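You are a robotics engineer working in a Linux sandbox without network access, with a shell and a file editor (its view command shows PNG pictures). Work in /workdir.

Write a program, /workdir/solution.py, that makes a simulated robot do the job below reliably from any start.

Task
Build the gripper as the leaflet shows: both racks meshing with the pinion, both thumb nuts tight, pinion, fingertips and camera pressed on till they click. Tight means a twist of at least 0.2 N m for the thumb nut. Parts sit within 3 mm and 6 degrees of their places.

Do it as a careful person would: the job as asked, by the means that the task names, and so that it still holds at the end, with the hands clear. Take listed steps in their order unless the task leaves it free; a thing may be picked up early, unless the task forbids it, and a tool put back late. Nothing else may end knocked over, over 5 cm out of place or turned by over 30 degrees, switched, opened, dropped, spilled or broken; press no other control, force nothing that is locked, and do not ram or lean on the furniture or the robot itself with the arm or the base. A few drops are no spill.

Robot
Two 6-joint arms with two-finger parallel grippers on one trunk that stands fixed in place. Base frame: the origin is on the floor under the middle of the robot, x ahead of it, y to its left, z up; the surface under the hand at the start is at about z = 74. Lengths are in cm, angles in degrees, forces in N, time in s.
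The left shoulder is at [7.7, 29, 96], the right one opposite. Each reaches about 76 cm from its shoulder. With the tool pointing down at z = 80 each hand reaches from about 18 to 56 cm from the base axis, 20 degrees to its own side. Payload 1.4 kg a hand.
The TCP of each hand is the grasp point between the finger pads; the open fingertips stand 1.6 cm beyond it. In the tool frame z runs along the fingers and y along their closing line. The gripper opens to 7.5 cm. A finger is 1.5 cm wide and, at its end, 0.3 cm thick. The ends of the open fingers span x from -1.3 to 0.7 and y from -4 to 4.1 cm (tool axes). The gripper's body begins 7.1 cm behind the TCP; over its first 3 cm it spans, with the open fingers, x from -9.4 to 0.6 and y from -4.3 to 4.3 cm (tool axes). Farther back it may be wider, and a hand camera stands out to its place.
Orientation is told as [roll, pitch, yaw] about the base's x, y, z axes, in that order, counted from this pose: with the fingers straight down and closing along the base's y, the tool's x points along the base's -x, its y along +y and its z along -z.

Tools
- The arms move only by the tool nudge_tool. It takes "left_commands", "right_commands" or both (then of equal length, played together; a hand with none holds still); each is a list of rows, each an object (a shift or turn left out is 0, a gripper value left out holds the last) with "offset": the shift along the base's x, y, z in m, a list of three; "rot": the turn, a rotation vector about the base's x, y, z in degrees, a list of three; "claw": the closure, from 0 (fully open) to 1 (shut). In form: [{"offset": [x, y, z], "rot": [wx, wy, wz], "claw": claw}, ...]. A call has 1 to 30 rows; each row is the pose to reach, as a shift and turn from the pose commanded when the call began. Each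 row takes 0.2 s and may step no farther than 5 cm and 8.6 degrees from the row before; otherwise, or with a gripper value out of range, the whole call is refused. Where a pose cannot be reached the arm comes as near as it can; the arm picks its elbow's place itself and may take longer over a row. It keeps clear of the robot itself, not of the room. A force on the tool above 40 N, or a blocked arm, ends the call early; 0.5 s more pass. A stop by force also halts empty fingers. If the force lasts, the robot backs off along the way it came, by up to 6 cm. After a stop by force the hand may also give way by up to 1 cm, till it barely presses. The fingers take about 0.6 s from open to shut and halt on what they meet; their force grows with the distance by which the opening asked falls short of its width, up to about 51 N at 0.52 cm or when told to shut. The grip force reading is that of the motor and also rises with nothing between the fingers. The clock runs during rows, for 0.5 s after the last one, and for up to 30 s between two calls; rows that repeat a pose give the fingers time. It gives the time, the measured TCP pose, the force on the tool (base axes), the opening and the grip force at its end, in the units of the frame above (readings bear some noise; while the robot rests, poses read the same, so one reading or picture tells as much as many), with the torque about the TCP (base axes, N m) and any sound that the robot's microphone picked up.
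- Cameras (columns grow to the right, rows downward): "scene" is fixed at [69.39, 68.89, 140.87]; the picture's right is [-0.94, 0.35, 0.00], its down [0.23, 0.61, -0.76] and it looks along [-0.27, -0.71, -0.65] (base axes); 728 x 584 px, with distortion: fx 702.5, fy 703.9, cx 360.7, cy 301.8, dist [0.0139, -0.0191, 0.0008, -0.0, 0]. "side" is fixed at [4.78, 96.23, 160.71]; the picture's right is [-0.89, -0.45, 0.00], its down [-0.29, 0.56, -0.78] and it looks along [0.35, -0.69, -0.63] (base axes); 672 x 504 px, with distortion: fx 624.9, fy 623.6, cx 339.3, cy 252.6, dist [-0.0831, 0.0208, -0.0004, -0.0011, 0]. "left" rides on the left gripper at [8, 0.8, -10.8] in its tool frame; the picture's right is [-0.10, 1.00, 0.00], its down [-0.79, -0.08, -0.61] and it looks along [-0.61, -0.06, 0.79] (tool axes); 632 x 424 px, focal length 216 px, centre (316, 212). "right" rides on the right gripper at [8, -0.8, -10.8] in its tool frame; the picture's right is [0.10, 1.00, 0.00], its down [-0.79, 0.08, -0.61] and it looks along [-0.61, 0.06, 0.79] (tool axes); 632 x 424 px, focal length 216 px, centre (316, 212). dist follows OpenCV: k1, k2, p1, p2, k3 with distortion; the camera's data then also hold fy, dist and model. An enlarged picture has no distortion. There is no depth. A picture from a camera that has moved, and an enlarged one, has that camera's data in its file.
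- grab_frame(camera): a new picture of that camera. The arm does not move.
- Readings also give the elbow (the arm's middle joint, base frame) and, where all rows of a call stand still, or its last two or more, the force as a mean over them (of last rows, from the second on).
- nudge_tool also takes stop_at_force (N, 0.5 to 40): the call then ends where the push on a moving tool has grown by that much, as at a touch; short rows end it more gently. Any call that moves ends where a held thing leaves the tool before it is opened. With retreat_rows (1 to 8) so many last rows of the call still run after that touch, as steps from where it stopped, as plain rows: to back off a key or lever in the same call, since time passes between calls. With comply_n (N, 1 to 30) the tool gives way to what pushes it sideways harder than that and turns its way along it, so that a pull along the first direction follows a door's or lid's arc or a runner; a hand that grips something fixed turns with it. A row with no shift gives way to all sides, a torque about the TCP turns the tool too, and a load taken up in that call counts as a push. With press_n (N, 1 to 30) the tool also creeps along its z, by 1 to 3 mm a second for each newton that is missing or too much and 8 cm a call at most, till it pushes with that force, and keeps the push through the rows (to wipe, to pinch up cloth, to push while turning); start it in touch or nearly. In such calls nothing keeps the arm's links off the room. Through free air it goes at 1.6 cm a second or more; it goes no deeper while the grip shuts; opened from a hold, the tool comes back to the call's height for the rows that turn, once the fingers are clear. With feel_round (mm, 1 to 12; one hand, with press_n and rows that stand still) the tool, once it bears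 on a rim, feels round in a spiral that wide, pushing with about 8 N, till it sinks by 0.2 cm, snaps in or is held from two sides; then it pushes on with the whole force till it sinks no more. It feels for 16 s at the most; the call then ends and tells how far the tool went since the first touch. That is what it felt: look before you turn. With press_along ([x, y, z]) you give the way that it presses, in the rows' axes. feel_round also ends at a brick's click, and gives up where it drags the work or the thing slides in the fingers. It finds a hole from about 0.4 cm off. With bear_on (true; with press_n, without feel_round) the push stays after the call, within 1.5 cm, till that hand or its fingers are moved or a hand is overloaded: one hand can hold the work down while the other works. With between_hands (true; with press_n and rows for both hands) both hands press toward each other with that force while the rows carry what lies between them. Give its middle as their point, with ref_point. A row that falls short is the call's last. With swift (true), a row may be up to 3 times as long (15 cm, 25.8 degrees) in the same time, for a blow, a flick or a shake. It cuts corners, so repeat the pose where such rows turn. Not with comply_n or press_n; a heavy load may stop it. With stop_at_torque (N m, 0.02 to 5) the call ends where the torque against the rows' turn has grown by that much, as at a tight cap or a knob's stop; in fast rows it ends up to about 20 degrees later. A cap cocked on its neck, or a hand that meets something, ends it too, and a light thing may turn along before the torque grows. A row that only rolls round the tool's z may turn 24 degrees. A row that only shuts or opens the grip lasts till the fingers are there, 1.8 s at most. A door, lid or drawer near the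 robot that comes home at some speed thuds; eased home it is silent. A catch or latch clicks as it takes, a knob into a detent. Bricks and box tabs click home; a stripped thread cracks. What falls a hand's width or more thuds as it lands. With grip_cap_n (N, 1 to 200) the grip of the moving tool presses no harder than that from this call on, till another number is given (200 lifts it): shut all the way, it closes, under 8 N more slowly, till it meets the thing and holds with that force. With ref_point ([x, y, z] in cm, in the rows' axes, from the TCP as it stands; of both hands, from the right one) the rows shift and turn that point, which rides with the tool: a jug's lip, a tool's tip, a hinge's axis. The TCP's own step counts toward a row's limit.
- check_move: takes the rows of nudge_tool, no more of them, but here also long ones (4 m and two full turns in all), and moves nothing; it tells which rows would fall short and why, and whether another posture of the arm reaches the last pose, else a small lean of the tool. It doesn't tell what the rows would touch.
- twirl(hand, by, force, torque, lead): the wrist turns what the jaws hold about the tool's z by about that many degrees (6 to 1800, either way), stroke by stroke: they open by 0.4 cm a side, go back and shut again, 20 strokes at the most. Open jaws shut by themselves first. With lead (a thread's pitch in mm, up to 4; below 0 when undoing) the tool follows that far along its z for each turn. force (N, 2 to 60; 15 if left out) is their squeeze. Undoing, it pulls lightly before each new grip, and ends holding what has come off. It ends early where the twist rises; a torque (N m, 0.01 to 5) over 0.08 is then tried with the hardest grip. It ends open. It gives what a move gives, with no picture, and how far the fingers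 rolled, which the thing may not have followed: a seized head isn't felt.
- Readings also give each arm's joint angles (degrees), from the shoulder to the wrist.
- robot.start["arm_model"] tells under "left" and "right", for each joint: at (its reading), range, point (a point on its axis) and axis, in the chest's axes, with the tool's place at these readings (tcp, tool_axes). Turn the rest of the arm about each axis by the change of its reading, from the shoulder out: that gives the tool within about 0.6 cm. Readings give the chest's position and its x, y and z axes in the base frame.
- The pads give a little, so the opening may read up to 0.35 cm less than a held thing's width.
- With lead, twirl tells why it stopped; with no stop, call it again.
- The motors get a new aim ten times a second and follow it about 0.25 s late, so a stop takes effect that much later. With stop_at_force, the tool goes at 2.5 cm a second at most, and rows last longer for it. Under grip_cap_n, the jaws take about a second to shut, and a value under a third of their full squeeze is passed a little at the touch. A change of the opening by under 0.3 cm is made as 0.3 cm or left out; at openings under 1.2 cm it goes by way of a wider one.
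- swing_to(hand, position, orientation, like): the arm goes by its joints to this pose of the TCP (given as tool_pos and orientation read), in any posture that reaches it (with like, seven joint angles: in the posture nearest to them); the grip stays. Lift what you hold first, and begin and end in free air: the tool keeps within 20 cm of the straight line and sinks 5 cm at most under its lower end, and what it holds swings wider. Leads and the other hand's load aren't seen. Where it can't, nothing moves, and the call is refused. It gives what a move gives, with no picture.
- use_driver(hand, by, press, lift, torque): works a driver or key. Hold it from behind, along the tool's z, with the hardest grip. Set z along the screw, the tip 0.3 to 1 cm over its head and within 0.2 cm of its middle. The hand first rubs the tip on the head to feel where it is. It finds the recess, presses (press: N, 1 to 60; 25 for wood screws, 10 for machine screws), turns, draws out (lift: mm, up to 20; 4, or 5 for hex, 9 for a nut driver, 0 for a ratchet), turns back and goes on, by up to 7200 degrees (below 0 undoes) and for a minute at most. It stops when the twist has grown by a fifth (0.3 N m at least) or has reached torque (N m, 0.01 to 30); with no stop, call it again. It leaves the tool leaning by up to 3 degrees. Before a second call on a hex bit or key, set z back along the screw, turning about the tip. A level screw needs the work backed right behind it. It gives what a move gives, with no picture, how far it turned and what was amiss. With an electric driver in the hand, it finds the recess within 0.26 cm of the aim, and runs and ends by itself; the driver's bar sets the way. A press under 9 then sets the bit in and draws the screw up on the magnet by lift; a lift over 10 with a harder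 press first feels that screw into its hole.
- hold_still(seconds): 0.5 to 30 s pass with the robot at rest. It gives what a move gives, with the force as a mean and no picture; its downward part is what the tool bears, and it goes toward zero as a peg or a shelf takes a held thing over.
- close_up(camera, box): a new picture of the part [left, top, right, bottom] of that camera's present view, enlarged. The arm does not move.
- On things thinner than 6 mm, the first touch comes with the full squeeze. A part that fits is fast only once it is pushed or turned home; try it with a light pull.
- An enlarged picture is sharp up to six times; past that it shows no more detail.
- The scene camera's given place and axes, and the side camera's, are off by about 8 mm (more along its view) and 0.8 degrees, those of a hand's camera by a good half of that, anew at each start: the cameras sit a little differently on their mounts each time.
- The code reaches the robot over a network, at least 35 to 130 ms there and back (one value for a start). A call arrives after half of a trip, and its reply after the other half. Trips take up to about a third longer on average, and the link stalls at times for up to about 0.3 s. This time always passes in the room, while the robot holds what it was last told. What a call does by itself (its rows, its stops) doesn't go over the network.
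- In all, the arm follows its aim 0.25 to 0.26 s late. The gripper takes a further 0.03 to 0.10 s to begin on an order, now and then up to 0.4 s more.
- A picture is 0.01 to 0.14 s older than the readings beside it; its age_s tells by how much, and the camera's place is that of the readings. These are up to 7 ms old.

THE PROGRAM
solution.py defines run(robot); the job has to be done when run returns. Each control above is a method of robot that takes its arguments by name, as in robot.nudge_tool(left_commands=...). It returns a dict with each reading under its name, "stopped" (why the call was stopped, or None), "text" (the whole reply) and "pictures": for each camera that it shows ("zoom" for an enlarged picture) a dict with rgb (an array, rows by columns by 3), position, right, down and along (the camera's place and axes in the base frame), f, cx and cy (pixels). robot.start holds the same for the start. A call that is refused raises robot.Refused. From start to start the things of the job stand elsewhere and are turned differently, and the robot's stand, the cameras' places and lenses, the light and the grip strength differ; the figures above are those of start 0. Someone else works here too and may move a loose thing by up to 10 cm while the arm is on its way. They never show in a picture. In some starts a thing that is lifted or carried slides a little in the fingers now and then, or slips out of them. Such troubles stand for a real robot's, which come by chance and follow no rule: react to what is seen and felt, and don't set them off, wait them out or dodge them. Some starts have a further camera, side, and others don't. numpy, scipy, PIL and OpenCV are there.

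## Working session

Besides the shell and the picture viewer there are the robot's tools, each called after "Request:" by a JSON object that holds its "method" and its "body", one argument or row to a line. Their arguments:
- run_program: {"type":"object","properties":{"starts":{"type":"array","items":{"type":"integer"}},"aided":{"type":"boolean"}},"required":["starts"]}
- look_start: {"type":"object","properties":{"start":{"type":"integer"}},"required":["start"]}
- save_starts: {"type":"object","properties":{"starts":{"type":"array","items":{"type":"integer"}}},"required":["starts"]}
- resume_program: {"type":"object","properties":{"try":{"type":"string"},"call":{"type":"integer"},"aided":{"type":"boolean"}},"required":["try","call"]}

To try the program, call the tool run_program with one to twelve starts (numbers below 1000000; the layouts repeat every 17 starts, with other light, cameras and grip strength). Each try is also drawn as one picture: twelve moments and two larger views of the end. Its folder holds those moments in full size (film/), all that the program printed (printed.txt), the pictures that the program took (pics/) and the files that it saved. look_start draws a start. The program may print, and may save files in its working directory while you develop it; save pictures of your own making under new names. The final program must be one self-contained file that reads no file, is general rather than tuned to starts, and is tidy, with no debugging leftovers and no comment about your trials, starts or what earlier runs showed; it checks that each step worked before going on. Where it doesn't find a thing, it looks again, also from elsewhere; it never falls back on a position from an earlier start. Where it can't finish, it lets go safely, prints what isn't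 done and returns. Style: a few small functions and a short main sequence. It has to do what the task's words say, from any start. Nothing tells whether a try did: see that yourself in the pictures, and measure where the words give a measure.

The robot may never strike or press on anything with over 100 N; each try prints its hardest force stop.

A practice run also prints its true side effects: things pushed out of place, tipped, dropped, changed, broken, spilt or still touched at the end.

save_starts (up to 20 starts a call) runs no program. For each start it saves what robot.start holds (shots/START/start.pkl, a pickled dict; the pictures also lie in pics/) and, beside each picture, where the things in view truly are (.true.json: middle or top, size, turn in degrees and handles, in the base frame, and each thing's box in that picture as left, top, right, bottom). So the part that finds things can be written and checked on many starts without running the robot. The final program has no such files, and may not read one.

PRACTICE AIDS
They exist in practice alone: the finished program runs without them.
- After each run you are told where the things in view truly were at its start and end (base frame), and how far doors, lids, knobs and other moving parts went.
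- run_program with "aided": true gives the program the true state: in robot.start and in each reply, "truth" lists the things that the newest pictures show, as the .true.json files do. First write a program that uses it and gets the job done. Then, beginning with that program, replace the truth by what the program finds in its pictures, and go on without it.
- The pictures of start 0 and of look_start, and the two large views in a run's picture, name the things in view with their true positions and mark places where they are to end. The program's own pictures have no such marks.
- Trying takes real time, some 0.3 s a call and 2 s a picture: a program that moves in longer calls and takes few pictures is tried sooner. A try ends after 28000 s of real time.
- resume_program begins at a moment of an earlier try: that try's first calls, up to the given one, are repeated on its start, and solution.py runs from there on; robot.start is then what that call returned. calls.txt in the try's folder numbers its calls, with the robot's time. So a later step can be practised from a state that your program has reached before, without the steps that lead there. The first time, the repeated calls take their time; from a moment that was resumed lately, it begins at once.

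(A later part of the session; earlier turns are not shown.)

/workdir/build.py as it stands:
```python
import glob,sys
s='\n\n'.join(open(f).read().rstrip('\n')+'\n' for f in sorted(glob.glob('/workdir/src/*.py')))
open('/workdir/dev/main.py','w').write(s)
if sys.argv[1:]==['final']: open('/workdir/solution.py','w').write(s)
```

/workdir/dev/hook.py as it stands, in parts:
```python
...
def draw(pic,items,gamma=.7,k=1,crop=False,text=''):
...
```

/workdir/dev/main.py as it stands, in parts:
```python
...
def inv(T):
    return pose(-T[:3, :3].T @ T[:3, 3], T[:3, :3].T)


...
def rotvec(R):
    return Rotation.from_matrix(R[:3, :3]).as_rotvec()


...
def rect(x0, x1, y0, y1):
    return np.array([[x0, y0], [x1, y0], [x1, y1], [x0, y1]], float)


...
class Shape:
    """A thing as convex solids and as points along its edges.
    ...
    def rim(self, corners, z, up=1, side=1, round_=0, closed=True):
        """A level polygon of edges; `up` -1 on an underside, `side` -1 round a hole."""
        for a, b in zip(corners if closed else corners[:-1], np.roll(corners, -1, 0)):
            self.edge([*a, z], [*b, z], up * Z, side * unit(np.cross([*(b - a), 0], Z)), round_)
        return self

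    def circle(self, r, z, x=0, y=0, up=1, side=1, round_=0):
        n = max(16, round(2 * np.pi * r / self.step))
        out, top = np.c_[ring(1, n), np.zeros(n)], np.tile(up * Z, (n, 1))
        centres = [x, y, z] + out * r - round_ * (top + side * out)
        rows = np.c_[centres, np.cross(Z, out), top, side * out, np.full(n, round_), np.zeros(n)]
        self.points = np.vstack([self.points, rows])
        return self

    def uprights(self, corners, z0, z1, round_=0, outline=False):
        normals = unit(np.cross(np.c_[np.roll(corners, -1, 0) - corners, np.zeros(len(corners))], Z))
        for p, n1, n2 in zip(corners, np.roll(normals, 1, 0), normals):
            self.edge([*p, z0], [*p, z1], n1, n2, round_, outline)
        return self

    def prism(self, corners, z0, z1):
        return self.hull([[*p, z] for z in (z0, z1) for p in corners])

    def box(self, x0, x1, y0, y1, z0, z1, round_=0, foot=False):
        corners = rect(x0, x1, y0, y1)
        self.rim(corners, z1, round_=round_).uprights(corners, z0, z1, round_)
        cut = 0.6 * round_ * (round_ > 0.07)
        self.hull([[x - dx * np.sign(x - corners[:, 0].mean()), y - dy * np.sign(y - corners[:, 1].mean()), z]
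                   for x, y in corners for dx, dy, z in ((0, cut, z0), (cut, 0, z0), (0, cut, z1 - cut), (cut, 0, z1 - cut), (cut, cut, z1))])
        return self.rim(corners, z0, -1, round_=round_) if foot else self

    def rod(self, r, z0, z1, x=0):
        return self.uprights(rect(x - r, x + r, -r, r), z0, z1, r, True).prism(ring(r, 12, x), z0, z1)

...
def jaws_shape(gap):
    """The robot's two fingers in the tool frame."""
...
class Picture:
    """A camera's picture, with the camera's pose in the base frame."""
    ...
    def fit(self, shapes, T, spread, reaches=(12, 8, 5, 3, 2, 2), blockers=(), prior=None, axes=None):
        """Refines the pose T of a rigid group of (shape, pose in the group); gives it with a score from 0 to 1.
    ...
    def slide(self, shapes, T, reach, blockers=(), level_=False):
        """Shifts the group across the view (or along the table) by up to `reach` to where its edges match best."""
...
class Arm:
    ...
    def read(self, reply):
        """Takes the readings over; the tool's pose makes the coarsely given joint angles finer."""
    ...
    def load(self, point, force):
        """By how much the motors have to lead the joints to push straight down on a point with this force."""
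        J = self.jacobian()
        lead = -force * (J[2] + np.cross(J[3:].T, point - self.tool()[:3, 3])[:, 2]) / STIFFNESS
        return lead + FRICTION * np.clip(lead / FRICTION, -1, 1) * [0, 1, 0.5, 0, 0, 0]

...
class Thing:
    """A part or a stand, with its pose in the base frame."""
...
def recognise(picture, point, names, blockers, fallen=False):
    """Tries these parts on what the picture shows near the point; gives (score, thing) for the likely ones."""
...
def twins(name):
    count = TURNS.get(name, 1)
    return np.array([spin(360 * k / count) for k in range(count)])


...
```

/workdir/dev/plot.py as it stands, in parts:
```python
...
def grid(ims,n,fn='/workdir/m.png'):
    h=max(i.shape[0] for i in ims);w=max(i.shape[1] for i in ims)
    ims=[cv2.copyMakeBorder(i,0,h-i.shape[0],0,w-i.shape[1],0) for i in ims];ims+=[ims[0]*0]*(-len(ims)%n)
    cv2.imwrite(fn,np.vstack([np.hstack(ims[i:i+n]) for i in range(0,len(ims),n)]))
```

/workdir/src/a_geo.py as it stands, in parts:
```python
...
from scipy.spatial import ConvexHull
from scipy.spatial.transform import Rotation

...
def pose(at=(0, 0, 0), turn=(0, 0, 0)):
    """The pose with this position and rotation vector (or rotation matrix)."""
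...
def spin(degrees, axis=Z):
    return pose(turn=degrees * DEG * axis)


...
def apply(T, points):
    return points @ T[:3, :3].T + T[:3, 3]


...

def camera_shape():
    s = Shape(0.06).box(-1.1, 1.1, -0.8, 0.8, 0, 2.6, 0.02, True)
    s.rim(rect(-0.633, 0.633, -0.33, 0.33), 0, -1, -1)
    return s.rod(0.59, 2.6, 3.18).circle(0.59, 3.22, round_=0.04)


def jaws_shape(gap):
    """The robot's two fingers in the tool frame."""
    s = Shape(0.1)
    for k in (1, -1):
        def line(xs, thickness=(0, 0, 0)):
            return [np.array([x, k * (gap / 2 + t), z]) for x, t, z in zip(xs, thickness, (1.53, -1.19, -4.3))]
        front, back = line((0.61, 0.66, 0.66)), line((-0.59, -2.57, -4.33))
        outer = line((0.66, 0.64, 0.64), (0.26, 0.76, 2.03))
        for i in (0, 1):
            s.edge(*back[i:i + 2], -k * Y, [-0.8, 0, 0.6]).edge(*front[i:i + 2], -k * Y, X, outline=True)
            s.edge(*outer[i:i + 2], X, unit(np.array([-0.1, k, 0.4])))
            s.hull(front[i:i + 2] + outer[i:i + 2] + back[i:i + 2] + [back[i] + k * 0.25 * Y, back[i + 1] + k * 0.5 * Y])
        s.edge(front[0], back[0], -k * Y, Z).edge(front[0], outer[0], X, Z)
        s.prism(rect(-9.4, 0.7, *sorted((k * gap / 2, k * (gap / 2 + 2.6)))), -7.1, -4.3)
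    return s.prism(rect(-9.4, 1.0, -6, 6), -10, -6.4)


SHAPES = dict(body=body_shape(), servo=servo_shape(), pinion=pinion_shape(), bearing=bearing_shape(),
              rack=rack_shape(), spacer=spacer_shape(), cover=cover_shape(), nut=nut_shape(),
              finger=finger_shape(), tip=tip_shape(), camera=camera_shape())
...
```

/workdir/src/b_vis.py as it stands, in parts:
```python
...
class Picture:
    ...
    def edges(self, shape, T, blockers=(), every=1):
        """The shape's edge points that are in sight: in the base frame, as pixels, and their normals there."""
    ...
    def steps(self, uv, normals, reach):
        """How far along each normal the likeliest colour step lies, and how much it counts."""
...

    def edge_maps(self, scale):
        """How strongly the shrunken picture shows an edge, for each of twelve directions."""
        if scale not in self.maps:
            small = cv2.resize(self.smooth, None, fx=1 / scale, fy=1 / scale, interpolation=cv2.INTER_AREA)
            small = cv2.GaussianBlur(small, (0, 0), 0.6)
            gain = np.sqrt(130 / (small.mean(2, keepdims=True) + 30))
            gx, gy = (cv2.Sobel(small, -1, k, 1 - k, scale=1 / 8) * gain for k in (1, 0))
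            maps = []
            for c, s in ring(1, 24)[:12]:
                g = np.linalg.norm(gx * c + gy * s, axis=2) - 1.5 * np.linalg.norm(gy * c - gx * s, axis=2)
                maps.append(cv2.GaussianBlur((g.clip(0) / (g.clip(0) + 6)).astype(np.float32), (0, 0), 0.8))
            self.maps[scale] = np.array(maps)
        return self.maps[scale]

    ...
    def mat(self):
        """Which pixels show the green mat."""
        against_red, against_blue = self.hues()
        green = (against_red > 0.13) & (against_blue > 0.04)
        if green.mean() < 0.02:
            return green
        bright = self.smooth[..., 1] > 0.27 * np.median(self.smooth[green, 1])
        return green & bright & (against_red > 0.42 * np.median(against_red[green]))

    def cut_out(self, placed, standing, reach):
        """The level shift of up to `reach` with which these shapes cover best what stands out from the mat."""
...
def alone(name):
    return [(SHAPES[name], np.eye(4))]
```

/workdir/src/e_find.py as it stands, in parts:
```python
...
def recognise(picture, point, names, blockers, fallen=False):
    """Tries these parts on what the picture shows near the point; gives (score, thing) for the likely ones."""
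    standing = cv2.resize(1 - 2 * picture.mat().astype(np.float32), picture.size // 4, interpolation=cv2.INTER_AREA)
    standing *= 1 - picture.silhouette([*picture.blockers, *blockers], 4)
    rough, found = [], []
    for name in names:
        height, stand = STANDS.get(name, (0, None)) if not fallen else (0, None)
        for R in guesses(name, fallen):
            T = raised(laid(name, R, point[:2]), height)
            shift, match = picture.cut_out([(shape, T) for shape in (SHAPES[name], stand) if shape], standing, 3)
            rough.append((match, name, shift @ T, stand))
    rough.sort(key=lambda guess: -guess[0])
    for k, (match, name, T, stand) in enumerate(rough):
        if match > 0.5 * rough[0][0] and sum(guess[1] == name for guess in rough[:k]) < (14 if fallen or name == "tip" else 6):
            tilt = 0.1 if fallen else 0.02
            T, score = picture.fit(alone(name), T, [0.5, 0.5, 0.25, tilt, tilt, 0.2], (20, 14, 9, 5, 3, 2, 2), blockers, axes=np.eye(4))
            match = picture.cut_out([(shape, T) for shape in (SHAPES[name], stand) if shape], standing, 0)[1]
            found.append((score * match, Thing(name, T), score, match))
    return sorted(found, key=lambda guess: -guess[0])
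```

View /workdir/m.png

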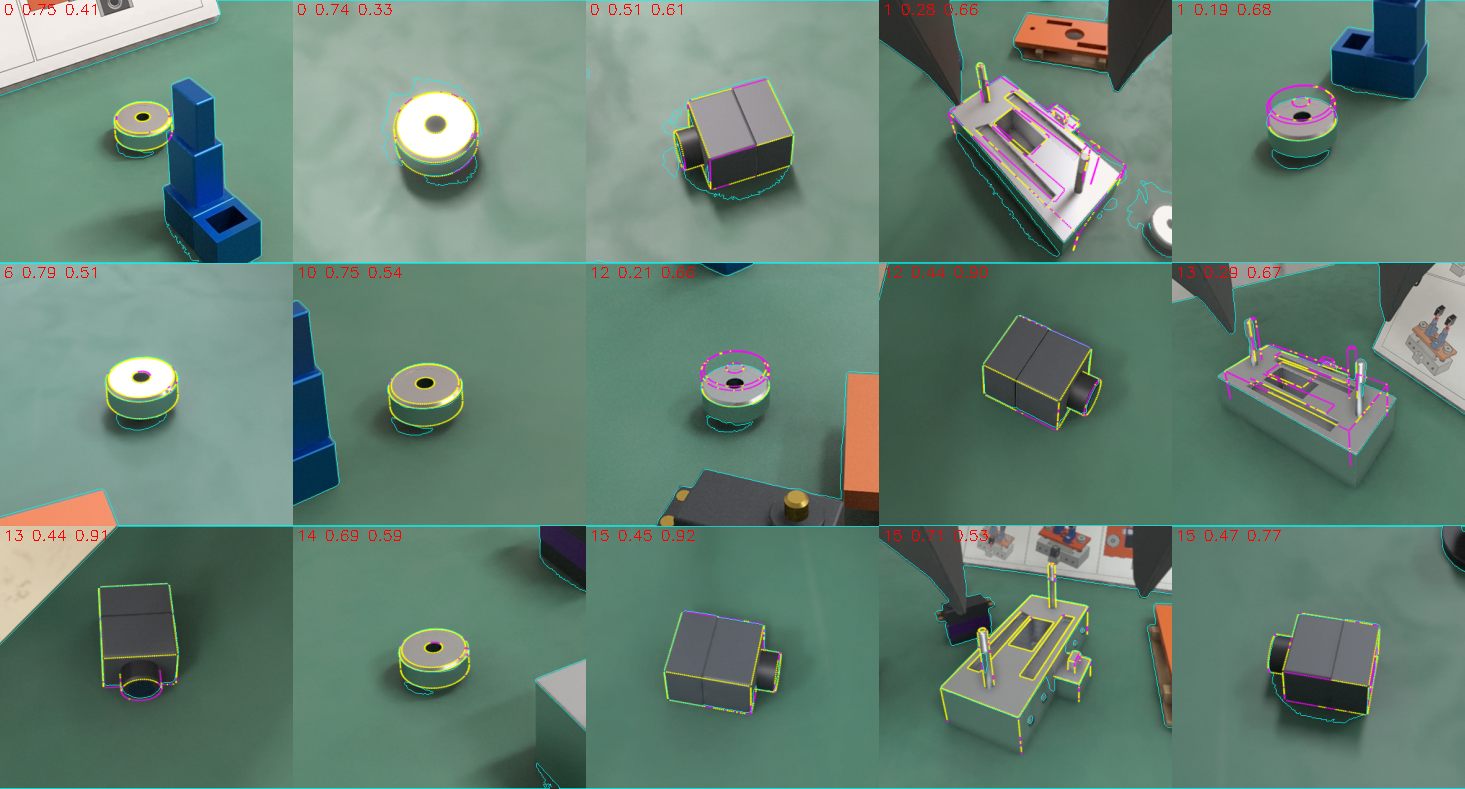

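```bash
cd /workdir/dev; cat > p9.py <<'E'
from hook import *
from main import *
from plot import grid
import sys
def cam(P):
    hx,hy,zs,H,ux,uy,ox,oy,r,Z2,ro=P
    s=Shape(0.06);c=rect(-hx,hx,-hy,hy)
    s.rim(c,0,-1).uprights(c,0,zs).prism(c,0,zs).rim(rect(-ox,ox,-oy,oy),0,-1,-1)
    s.box(-ux,ux,-uy,uy,zs,H,ro)
    return s.rod(r,H,Z2-.04).circle(r,Z2,round_=.04)
P0=np.array([1.1,.8,1.15,2.6,1.1,.8,.633,.33,.59,3.22,.03])
obs=[]
for s in (0,1,2,3,4,5,6,9,10,11,12,13,14,15):
    S=pickle.load(open(f'/workdir/data/s{s}.pkl','rb'))
    for z in S['zoom']:
        if z['name']=='camera':
            p=Picture(z['pic']);sh=[(cam(P0),np.eye(4))]
            T=p.slide(sh,z['T'],2.5,level_=True)[0]
            T,sc=p.fit(sh,T,[.4,.4,.5,.03,.03,.2],(12,8,5,3,2,2),axes=np.eye(4));obs.append([p,T])
P=P0.copy();SP=[.4,.4,.4,.03,.03,.2]
for it in range(5):
    sh=cam(P);tot=0
    for o in obs:
        p,T=o;T,sc=p.fit([(sh,np.eye(4))],T,SP,(3,2,2),axes=np.eye(4));o[1]=T;tot+=sc
    print(it,np.round(P,3).tolist(),tot/len(obs))
    for j in range(11):
        res=[];ds=(-.03,-.012,0,.012,.03)
        if j==2: continue
        for d in ds:
            Q=P.copy();Q[j]=max(Q[j]+d,0);sq=[(cam(Q),np.eye(4))]
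            res.append(np.mean([p.fit(sq,T,SP,(2,2),axes=np.eye(4))[1] for p,T in obs]))
        P[j]=max(P[j]+ds[int(np.argmax(res))],0)
sh=cam(P)
grid([cv2.resize(draw(p,[(sh,T)],.5,2,True)[::-1,::-1],(330,330)) for p,T in obs[::2]],4)
E
time python3 p9.py
```

```text
0 [1.1, 0.8, 1.15, 2.6, 1.1, 0.8, 0.633, 0.33, 0.59, 3.22, 0.03] 0.5842364430427551
1 [1.112, 0.812, 1.15, 2.6, 1.1, 0.788, 0.621, 0.33, 0.59, 3.208, 0.06] 0.5970266727464539
2 [1.112, 0.8, 1.15, 2.6, 1.1, 0.788, 0.621, 0.33, 0.578, 3.208, 0.09] 0.6004064604640007
3 [1.112, 0.8, 1.15, 2.6, 1.1, 0.788, 0.621, 0.33, 0.578, 3.196, 0.09] 0.5997403583356312
4 [1.112, 0.8, 1.15, 2.6, 1.1, 0.788, 0.633, 0.33, 0.578, 3.208, 0.09] 0.6000416736517634
real	0m26.961s
user	0m26.725s
sys	0m0.428s
```

View /workdir/m.png

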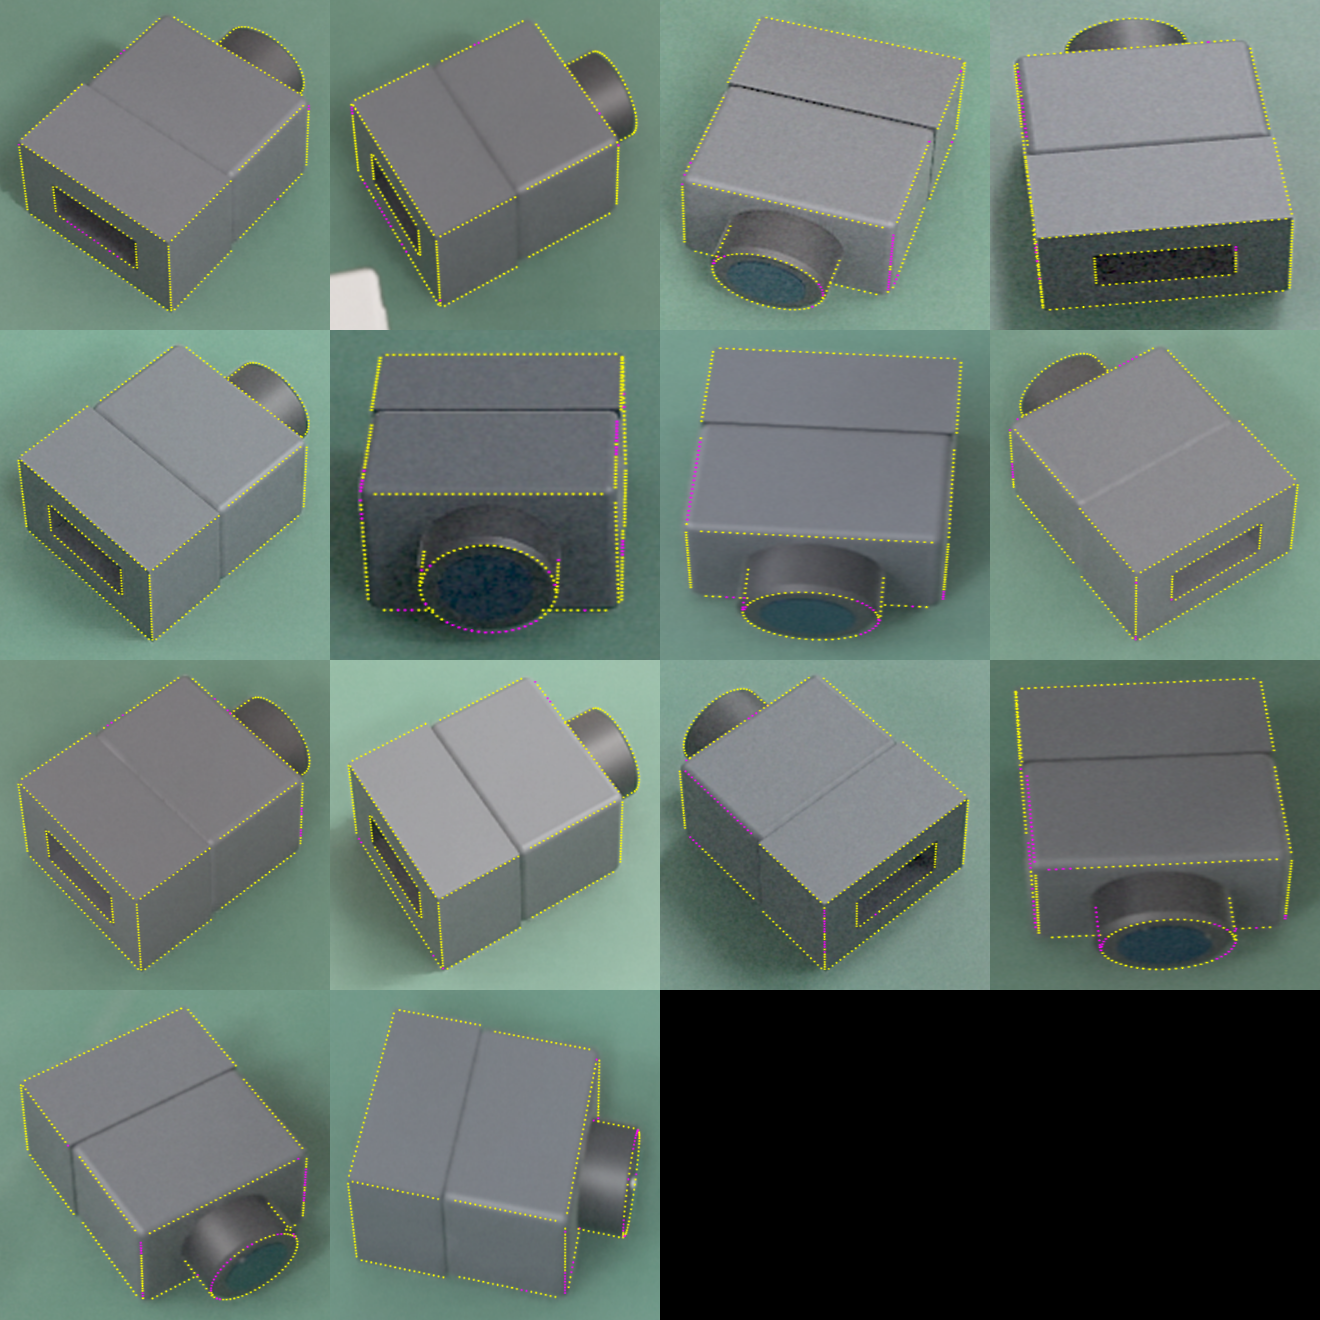

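```bash
cd /workdir && python3 - <<'E'
p='src/a_geo.py';s=open(p).read()
a=s.index('def camera_shape');b=s.index('def jaws_shape')
s=s[:a]+'''def camera_shape():
    sleeve = rect(-1.105, 1.105, -0.8, 0.8)
    s = Shape(0.06).rim(sleeve, 0, -1).uprights(sleeve, 0, 1.15).prism(sleeve, 0, 1.15)
    s.rim(rect(-0.63, 0.63, -0.33, 0.33), 0, -1, -1).box(-1.1, 1.1, -0.795, 0.795, 1.15, 2.6, 0.08)
    return s.rod(0.585, 2.6, 3.17).circle(0.585, 3.21, round_=0.04)


'''+s[b:]
open(p,'w').write(s)
p='src/b_vis.py';s=open(p).read()
s=s.replace("> 0.27 * np.median","> 0.22 * np.median")
open(p,'w').write(s)
p='src/e_find.py';s=open(p).read()
a=s.index('    for k, (match, name, T, stand) in enumerate(rough)')
s=s[:a]+'''    for k, (match, name, T, stand) in enumerate(rough):
        if match > 0.5 * rough[0][0] and sum(guess[1] == name for guess in rough[:k]) < (14 if fallen or name == "tip" else 6):
            middle, tilt = apply(T, SHAPES[name].middle), 0.1 if fallen else 0.02
            starts = [pose(middle) @ spin(turn) @ pose(-middle) @ T for turn in ((-5, 0, 5) if SHAPES[name].radius > 3 else (0,))]
            T = max((picture.slide(alone(name), start, 1.2, blockers, True) for start in starts), key=lambda slid: slid[1])[0]
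            T, score = picture.fit(alone(name), T, [0.5, 0.5, 0.4, tilt, tilt, 0.2], (12, 8, 5, 3, 2, 2), blockers, axes=np.eye(4))
            match = picture.cut_out([(shape, T) for shape in (SHAPES[name], stand) if shape], standing, 0)[1]
            length = len(picture.edges(SHAPES[name], T, blockers)[0]) * SHAPES[name].step
            found.append(((score - 0.25) * length * match, Thing(name, T), score, match))
    return sorted(found, key=lambda guess: -guess[0])
'''
open(p,'w').write(s)
E
python3 build.py; cd dev; export OMP_NUM_THREADS=1; python3 p7.py 0 1 2 3 4 5 9 > o1.txt & python3 p7.py 6 10 11 12 13 14 15 > o2.txt; wait; cat o1.txt o2.txt
```

```text
0 nut right 0.75 0.44 wrong finger 0.49 0.60
1 nut right 0.71 0.52 wrong finger 0.75 0.95
4 spacer right 0.83 0.70 wrong pinion 0.85 0.86
9 spacer right 0.76 0.71 wrong camera 0.63 0.93
9 tip right 0.59 0.92 wrong tip 0.56 0.89
rack right min/med 11.16 18.34 wrong max 8.28 other max 3.54 ratio other 0.20
spacer right min/med 3.78 4.43 wrong max 7.04 other max 7.04 ratio other 1.74
servo right min/med 13.13 14.21 wrong max 15.66 other max 3.53 ratio other 0.26
bearing right min/med 5.47 8.38 wrong max 1.04 other max 1.04 ratio other 0.17
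camera right min/med 4.27 7.06 wrong max 5.40 other max 5.32 ratio other 0.74
body right min/med 43.40 51.98 wrong max 39.81 other max 30.30 ratio other 0.57
nut right min/med 4.83 7.29 wrong max 14.34 other max 14.34 ratio other 2.68
pinion right min/med 5.21 6.01 wrong max 2.02 other max 2.02 ratio other 0.26
cover right min/med 44.39 48.44 wrong max 12.33 other max 12.33 ratio other 0.24
finger right min/med 13.33 17.60 wrong max 8.99 other max 4.46 ratio other 0.22
tip right min/med 5.14 7.33 wrong max 7.19 other max 5.26 ratio other 0.87
1.0496997784595101
11 spacer right 0.80 0.73 wrong bearing 0.79 0.88
11 tip right 0.60 0.90 wrong tip 0.57 0.88
13 tip right 0.58 0.92 wrong tip 0.63 0.91
camera right min/med 4.58 6.14 wrong max 4.48 other max 4.48 ratio other 0.81
servo right min/med 11.79 13.23 wrong max 12.82 other max 3.17 ratio other 0.20
bearing right min/med 8.12 8.23 wrong max 2.35 other max 2.35 ratio other 0.29
rack right min/med 13.71 18.91 wrong max 7.92 other max 3.66 ratio other 0.23
pinion right min/med 4.81 5.42 wrong max 0.77 other max 0.77 ratio other 0.12
spacer right min/med 2.88 4.02 wrong max 5.64 other max 5.64 ratio other 1.27
tip right min/med 5.74 7.04 wrong max 8.12 other max 5.90 ratio other 1.01
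body right min/med 30.97 44.28 wrong max 33.21 other max 26.80 ratio other 0.51
nut right min/med 6.01 7.00 wrong max 1.40 other max 1.40 ratio other 0.20
finger right min/med 13.21 17.61 wrong max 9.00 other max 4.08 ratio other 0.21
cover right min/med 37.77 42.22 wrong max 8.75 other max 8.75 ratio other 0.21
0.9661978358155364
```

```bash
cd /workdir/dev; cat > p10.py <<'E'
from hook import *
from main import *
from plot import grid
import sys
ims=[];D=[]
for s in (0,1,2,3,4,5,6,9,10,11,12,13,14,15):
    S=pickle.load(open(f'/workdir/data/s{s}.pkl','rb'))
    for z in S['zoom']:
        if z['name']!='tip': continue
        p=Picture(z['pic']);p.blockers=[(jaws_shape(z['gap']),z['tool'],.04)]
        c=apply(z['T'],SHAPES[z['name']].middle)
        r=recognise(p,c+[.7,-.7,0],['tip','camera'],[])
        def right(t): return t.name==z['name'] and np.linalg.norm(t.middle-c)<3 and min(np.linalg.norm(rotvec(inv(z['T']@w)@t.T)) for w in twins(t.name))<.4
        g=[x for x in r if right(x[1])][0];w=[x for x in r if not right(x[1]) and np.linalg.norm(x[1].middle-g[1].middle)<1.2][0];D.append(g[0]-w[0])
        if g[0]-w[0]<.55:
            for x in(g,w):
                im=cv2.resize(draw(p,[(x[1].shape,x[1].T)],.5,2,True)[::-1,::-1],(240,240),interpolation=cv2.INTER_AREA);cv2.putText(im,'%d %.1f'%(s,x[0]),(3,14),0,.5,(0,0,255));ims.append(im)
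print(np.sort(D).round(1))
grid(ims,6)
E
python3 p10.py
```

```text
[-2.3 -0.4 -0.3  0.2  0.4  0.4  0.4  0.7  1.   1.7  1.7  1.7  1.8  1.8  1.8  1.9  2.   2.   2.1  2.1  2.1  2.1  2.2  2.2  2.2  2.2  2.3  2.4  2.4  2.4  2.5  2.6  2.6  2.7  2.7  2.8  2.9  2.9  2.9
  2.9  2.9  3.1  3.2  3.2  3.2  3.3  3.4  3.4  3.4  3.5  3.5  3.7  3.7  3.8  4.   4.1]
```

View /workdir/m.png

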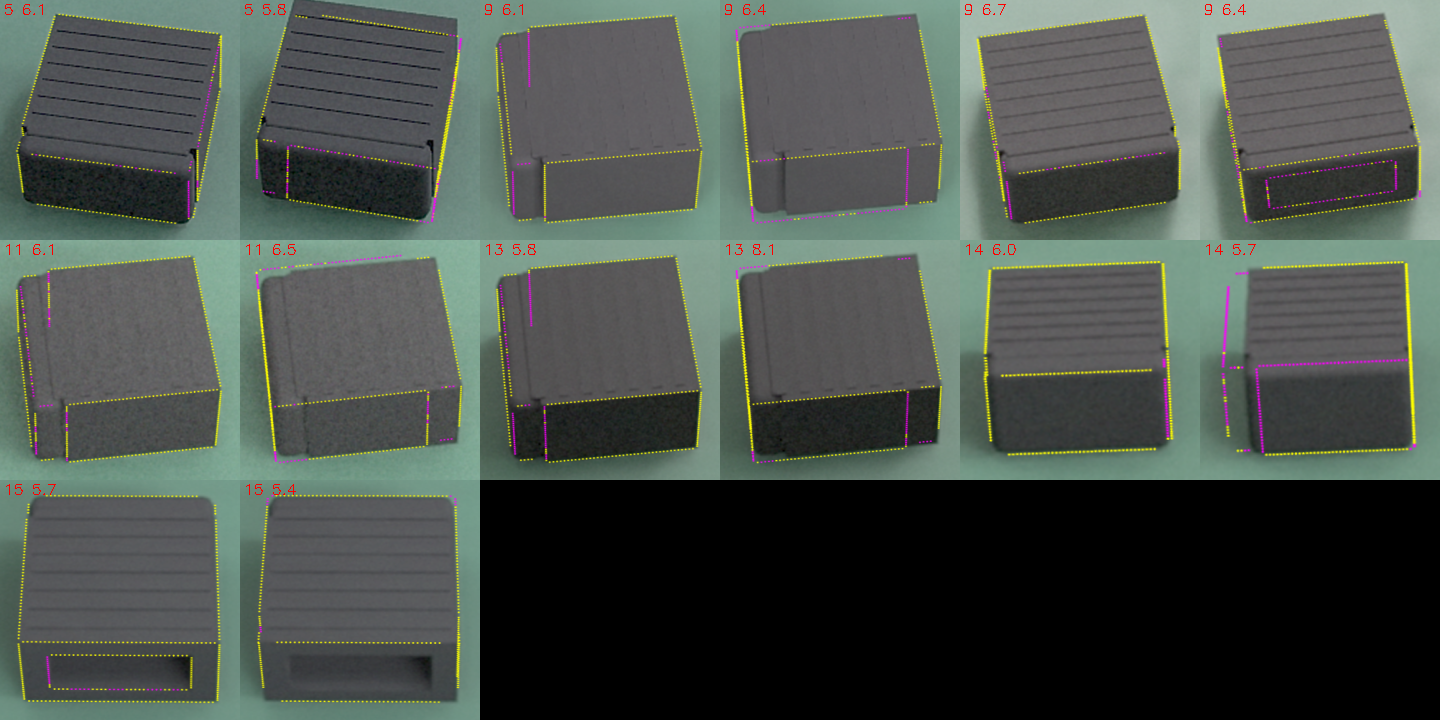

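```bash
cd /workdir && python3 - <<'E'
p='src/b_vis.py';s=open(p).read()
s=s.replace('''    def edge_maps(self''','''    def evidence(self, shape, T, blockers):
        """The length of the shape's edges that the picture bears out, less that of the others."""
        points, uv, normals = self.edges(shape, T, blockers)
        if len(points) < 12:
            return 0.0
        offset, weight = self.steps(uv, normals, 2)
        reach = 2.5 * shape.step
        crowd = (1 - cdist(uv, uv) * apply(inv(self.camera), points)[:, 2] / self.f / reach).clip(0).sum(1)
        return float(((weight * (np.abs(offset) < 1.3) - 0.25) / crowd).sum() * reach)

    def edge_maps(self''')
open(p,'w').write(s)
p='src/a_geo.py';s=open(p).read()
s=s.replace("from scipy.spatial.transform","from scipy.spatial.distance import cdist\nfrom scipy.spatial.transform")
open(p,'w').write(s)
p='src/e_find.py';s=open(p).read()
s=s.replace('''            length = len(picture.edges(SHAPES[name], T, blockers)[0]) * SHAPES[name].step
            found.append(((score - 0.25) * length * match,''','''            found.append((picture.evidence(SHAPES[name], T, blockers) * match,''')
open(p,'w').write(s)
E
python3 build.py; cd dev; export OMP_NUM_THREADS=1; python3 p10.py; python3 p7.py 0 1 2 3 4 5 9 > o1.txt & python3 p7.py 6 10 11 12 13 14 15 > o2.txt; wait; cat o1.txt o2.txt
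```

```text
[0.6 0.6 0.6 0.8 0.8 0.8 1.  1.  1.1 1.2 1.3 1.4 1.4 1.4 1.5 1.5 1.6 1.6 1.6 1.6 1.6 1.7 1.7 1.8 1.8 1.8 1.8 1.8 1.9 1.9 1.9 2.  2.  2.  2.  2.  2.  2.1 2.1 2.2 2.2 2.2 2.3 2.4 2.4 2.5 2.5 2.5 2.6
 2.6 2.6 2.6 2.7 3.  3.1 3.3]
0 nut right 0.75 0.44 wrong finger 0.49 0.60
1 nut right 0.71 0.52 wrong finger 0.74 0.95
3 nut right 0.66 0.77 wrong body 0.02 -0.28
4 spacer right 0.83 0.70 wrong pinion 0.85 0.86
9 spacer right 0.76 0.71 wrong camera 0.63 0.93
rack right min/med 7.56 13.91 wrong max 6.81 other max 1.99 ratio other 0.14
spacer right min/med 2.77 3.18 wrong max 4.75 other max 4.75 ratio other 1.59
servo right min/med 8.57 10.45 wrong max 11.14 other max 2.27 ratio other 0.27
bearing right min/med 4.80 7.01 wrong max 0.68 other max 0.68 ratio other 0.13
camera right min/med 3.54 5.39 wrong max 3.80 other max 3.02 ratio other 0.60
body right min/med 36.96 40.78 wrong max 30.86 other max 20.96 ratio other 0.49
nut right min/med 3.14 5.10 wrong max 11.16 other max 11.16 ratio other 3.20
pinion right min/med 4.97 5.94 wrong max 1.41 other max 1.41 ratio other 0.28
cover right min/med 34.04 37.83 wrong max 10.58 other max 10.58 ratio other 0.28
finger right min/med 9.12 13.10 wrong max 5.45 other max 2.08 ratio other 0.21
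tip right min/med 4.09 5.91 wrong max 5.99 other max 3.49 ratio other 0.63
1.081806907848436
11 spacer right 0.80 0.73 wrong bearing 0.79 0.88
camera right min/med 3.09 4.57 wrong max 3.02 other max 2.56 ratio other 0.49
servo right min/med 8.59 9.72 wrong max 8.36 other max 2.21 ratio other 0.22
bearing right min/med 6.69 7.06 wrong max 1.52 other max 1.52 ratio other 0.22
rack right min/med 10.01 14.59 wrong max 6.27 other max 1.83 ratio other 0.16
pinion right min/med 4.28 5.40 wrong max 0.12 other max 0.12 ratio other 0.02
spacer right min/med 2.18 2.90 wrong max 4.93 other max 4.93 ratio other 1.53
tip right min/med 4.23 5.46 wrong max 5.54 other max 3.51 ratio other 0.65
body right min/med 22.46 38.04 wrong max 27.14 other max 17.76 ratio other 0.53
nut right min/med 3.83 4.77 wrong max 1.18 other max 1.18 ratio other 0.26
finger right min/med 8.83 12.98 wrong max 5.10 other max 1.88 ratio other 0.15
cover right min/med 26.71 36.49 wrong max 8.50 other max 8.50 ratio other 0.24
1.088762866867172Traceback (most recent call last):
  File "/workdir/dev/p10.py", line 19, in <module>
    grid(ims,6)
    ~~~~^^^^^^^
  File "/workdir/dev/plot.py", line 18, in grid
    h=max(i.shape[0] for i in ims);w=max(i.shape[1] for i in ims)
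ValueError: max() iterable argument is empty
```

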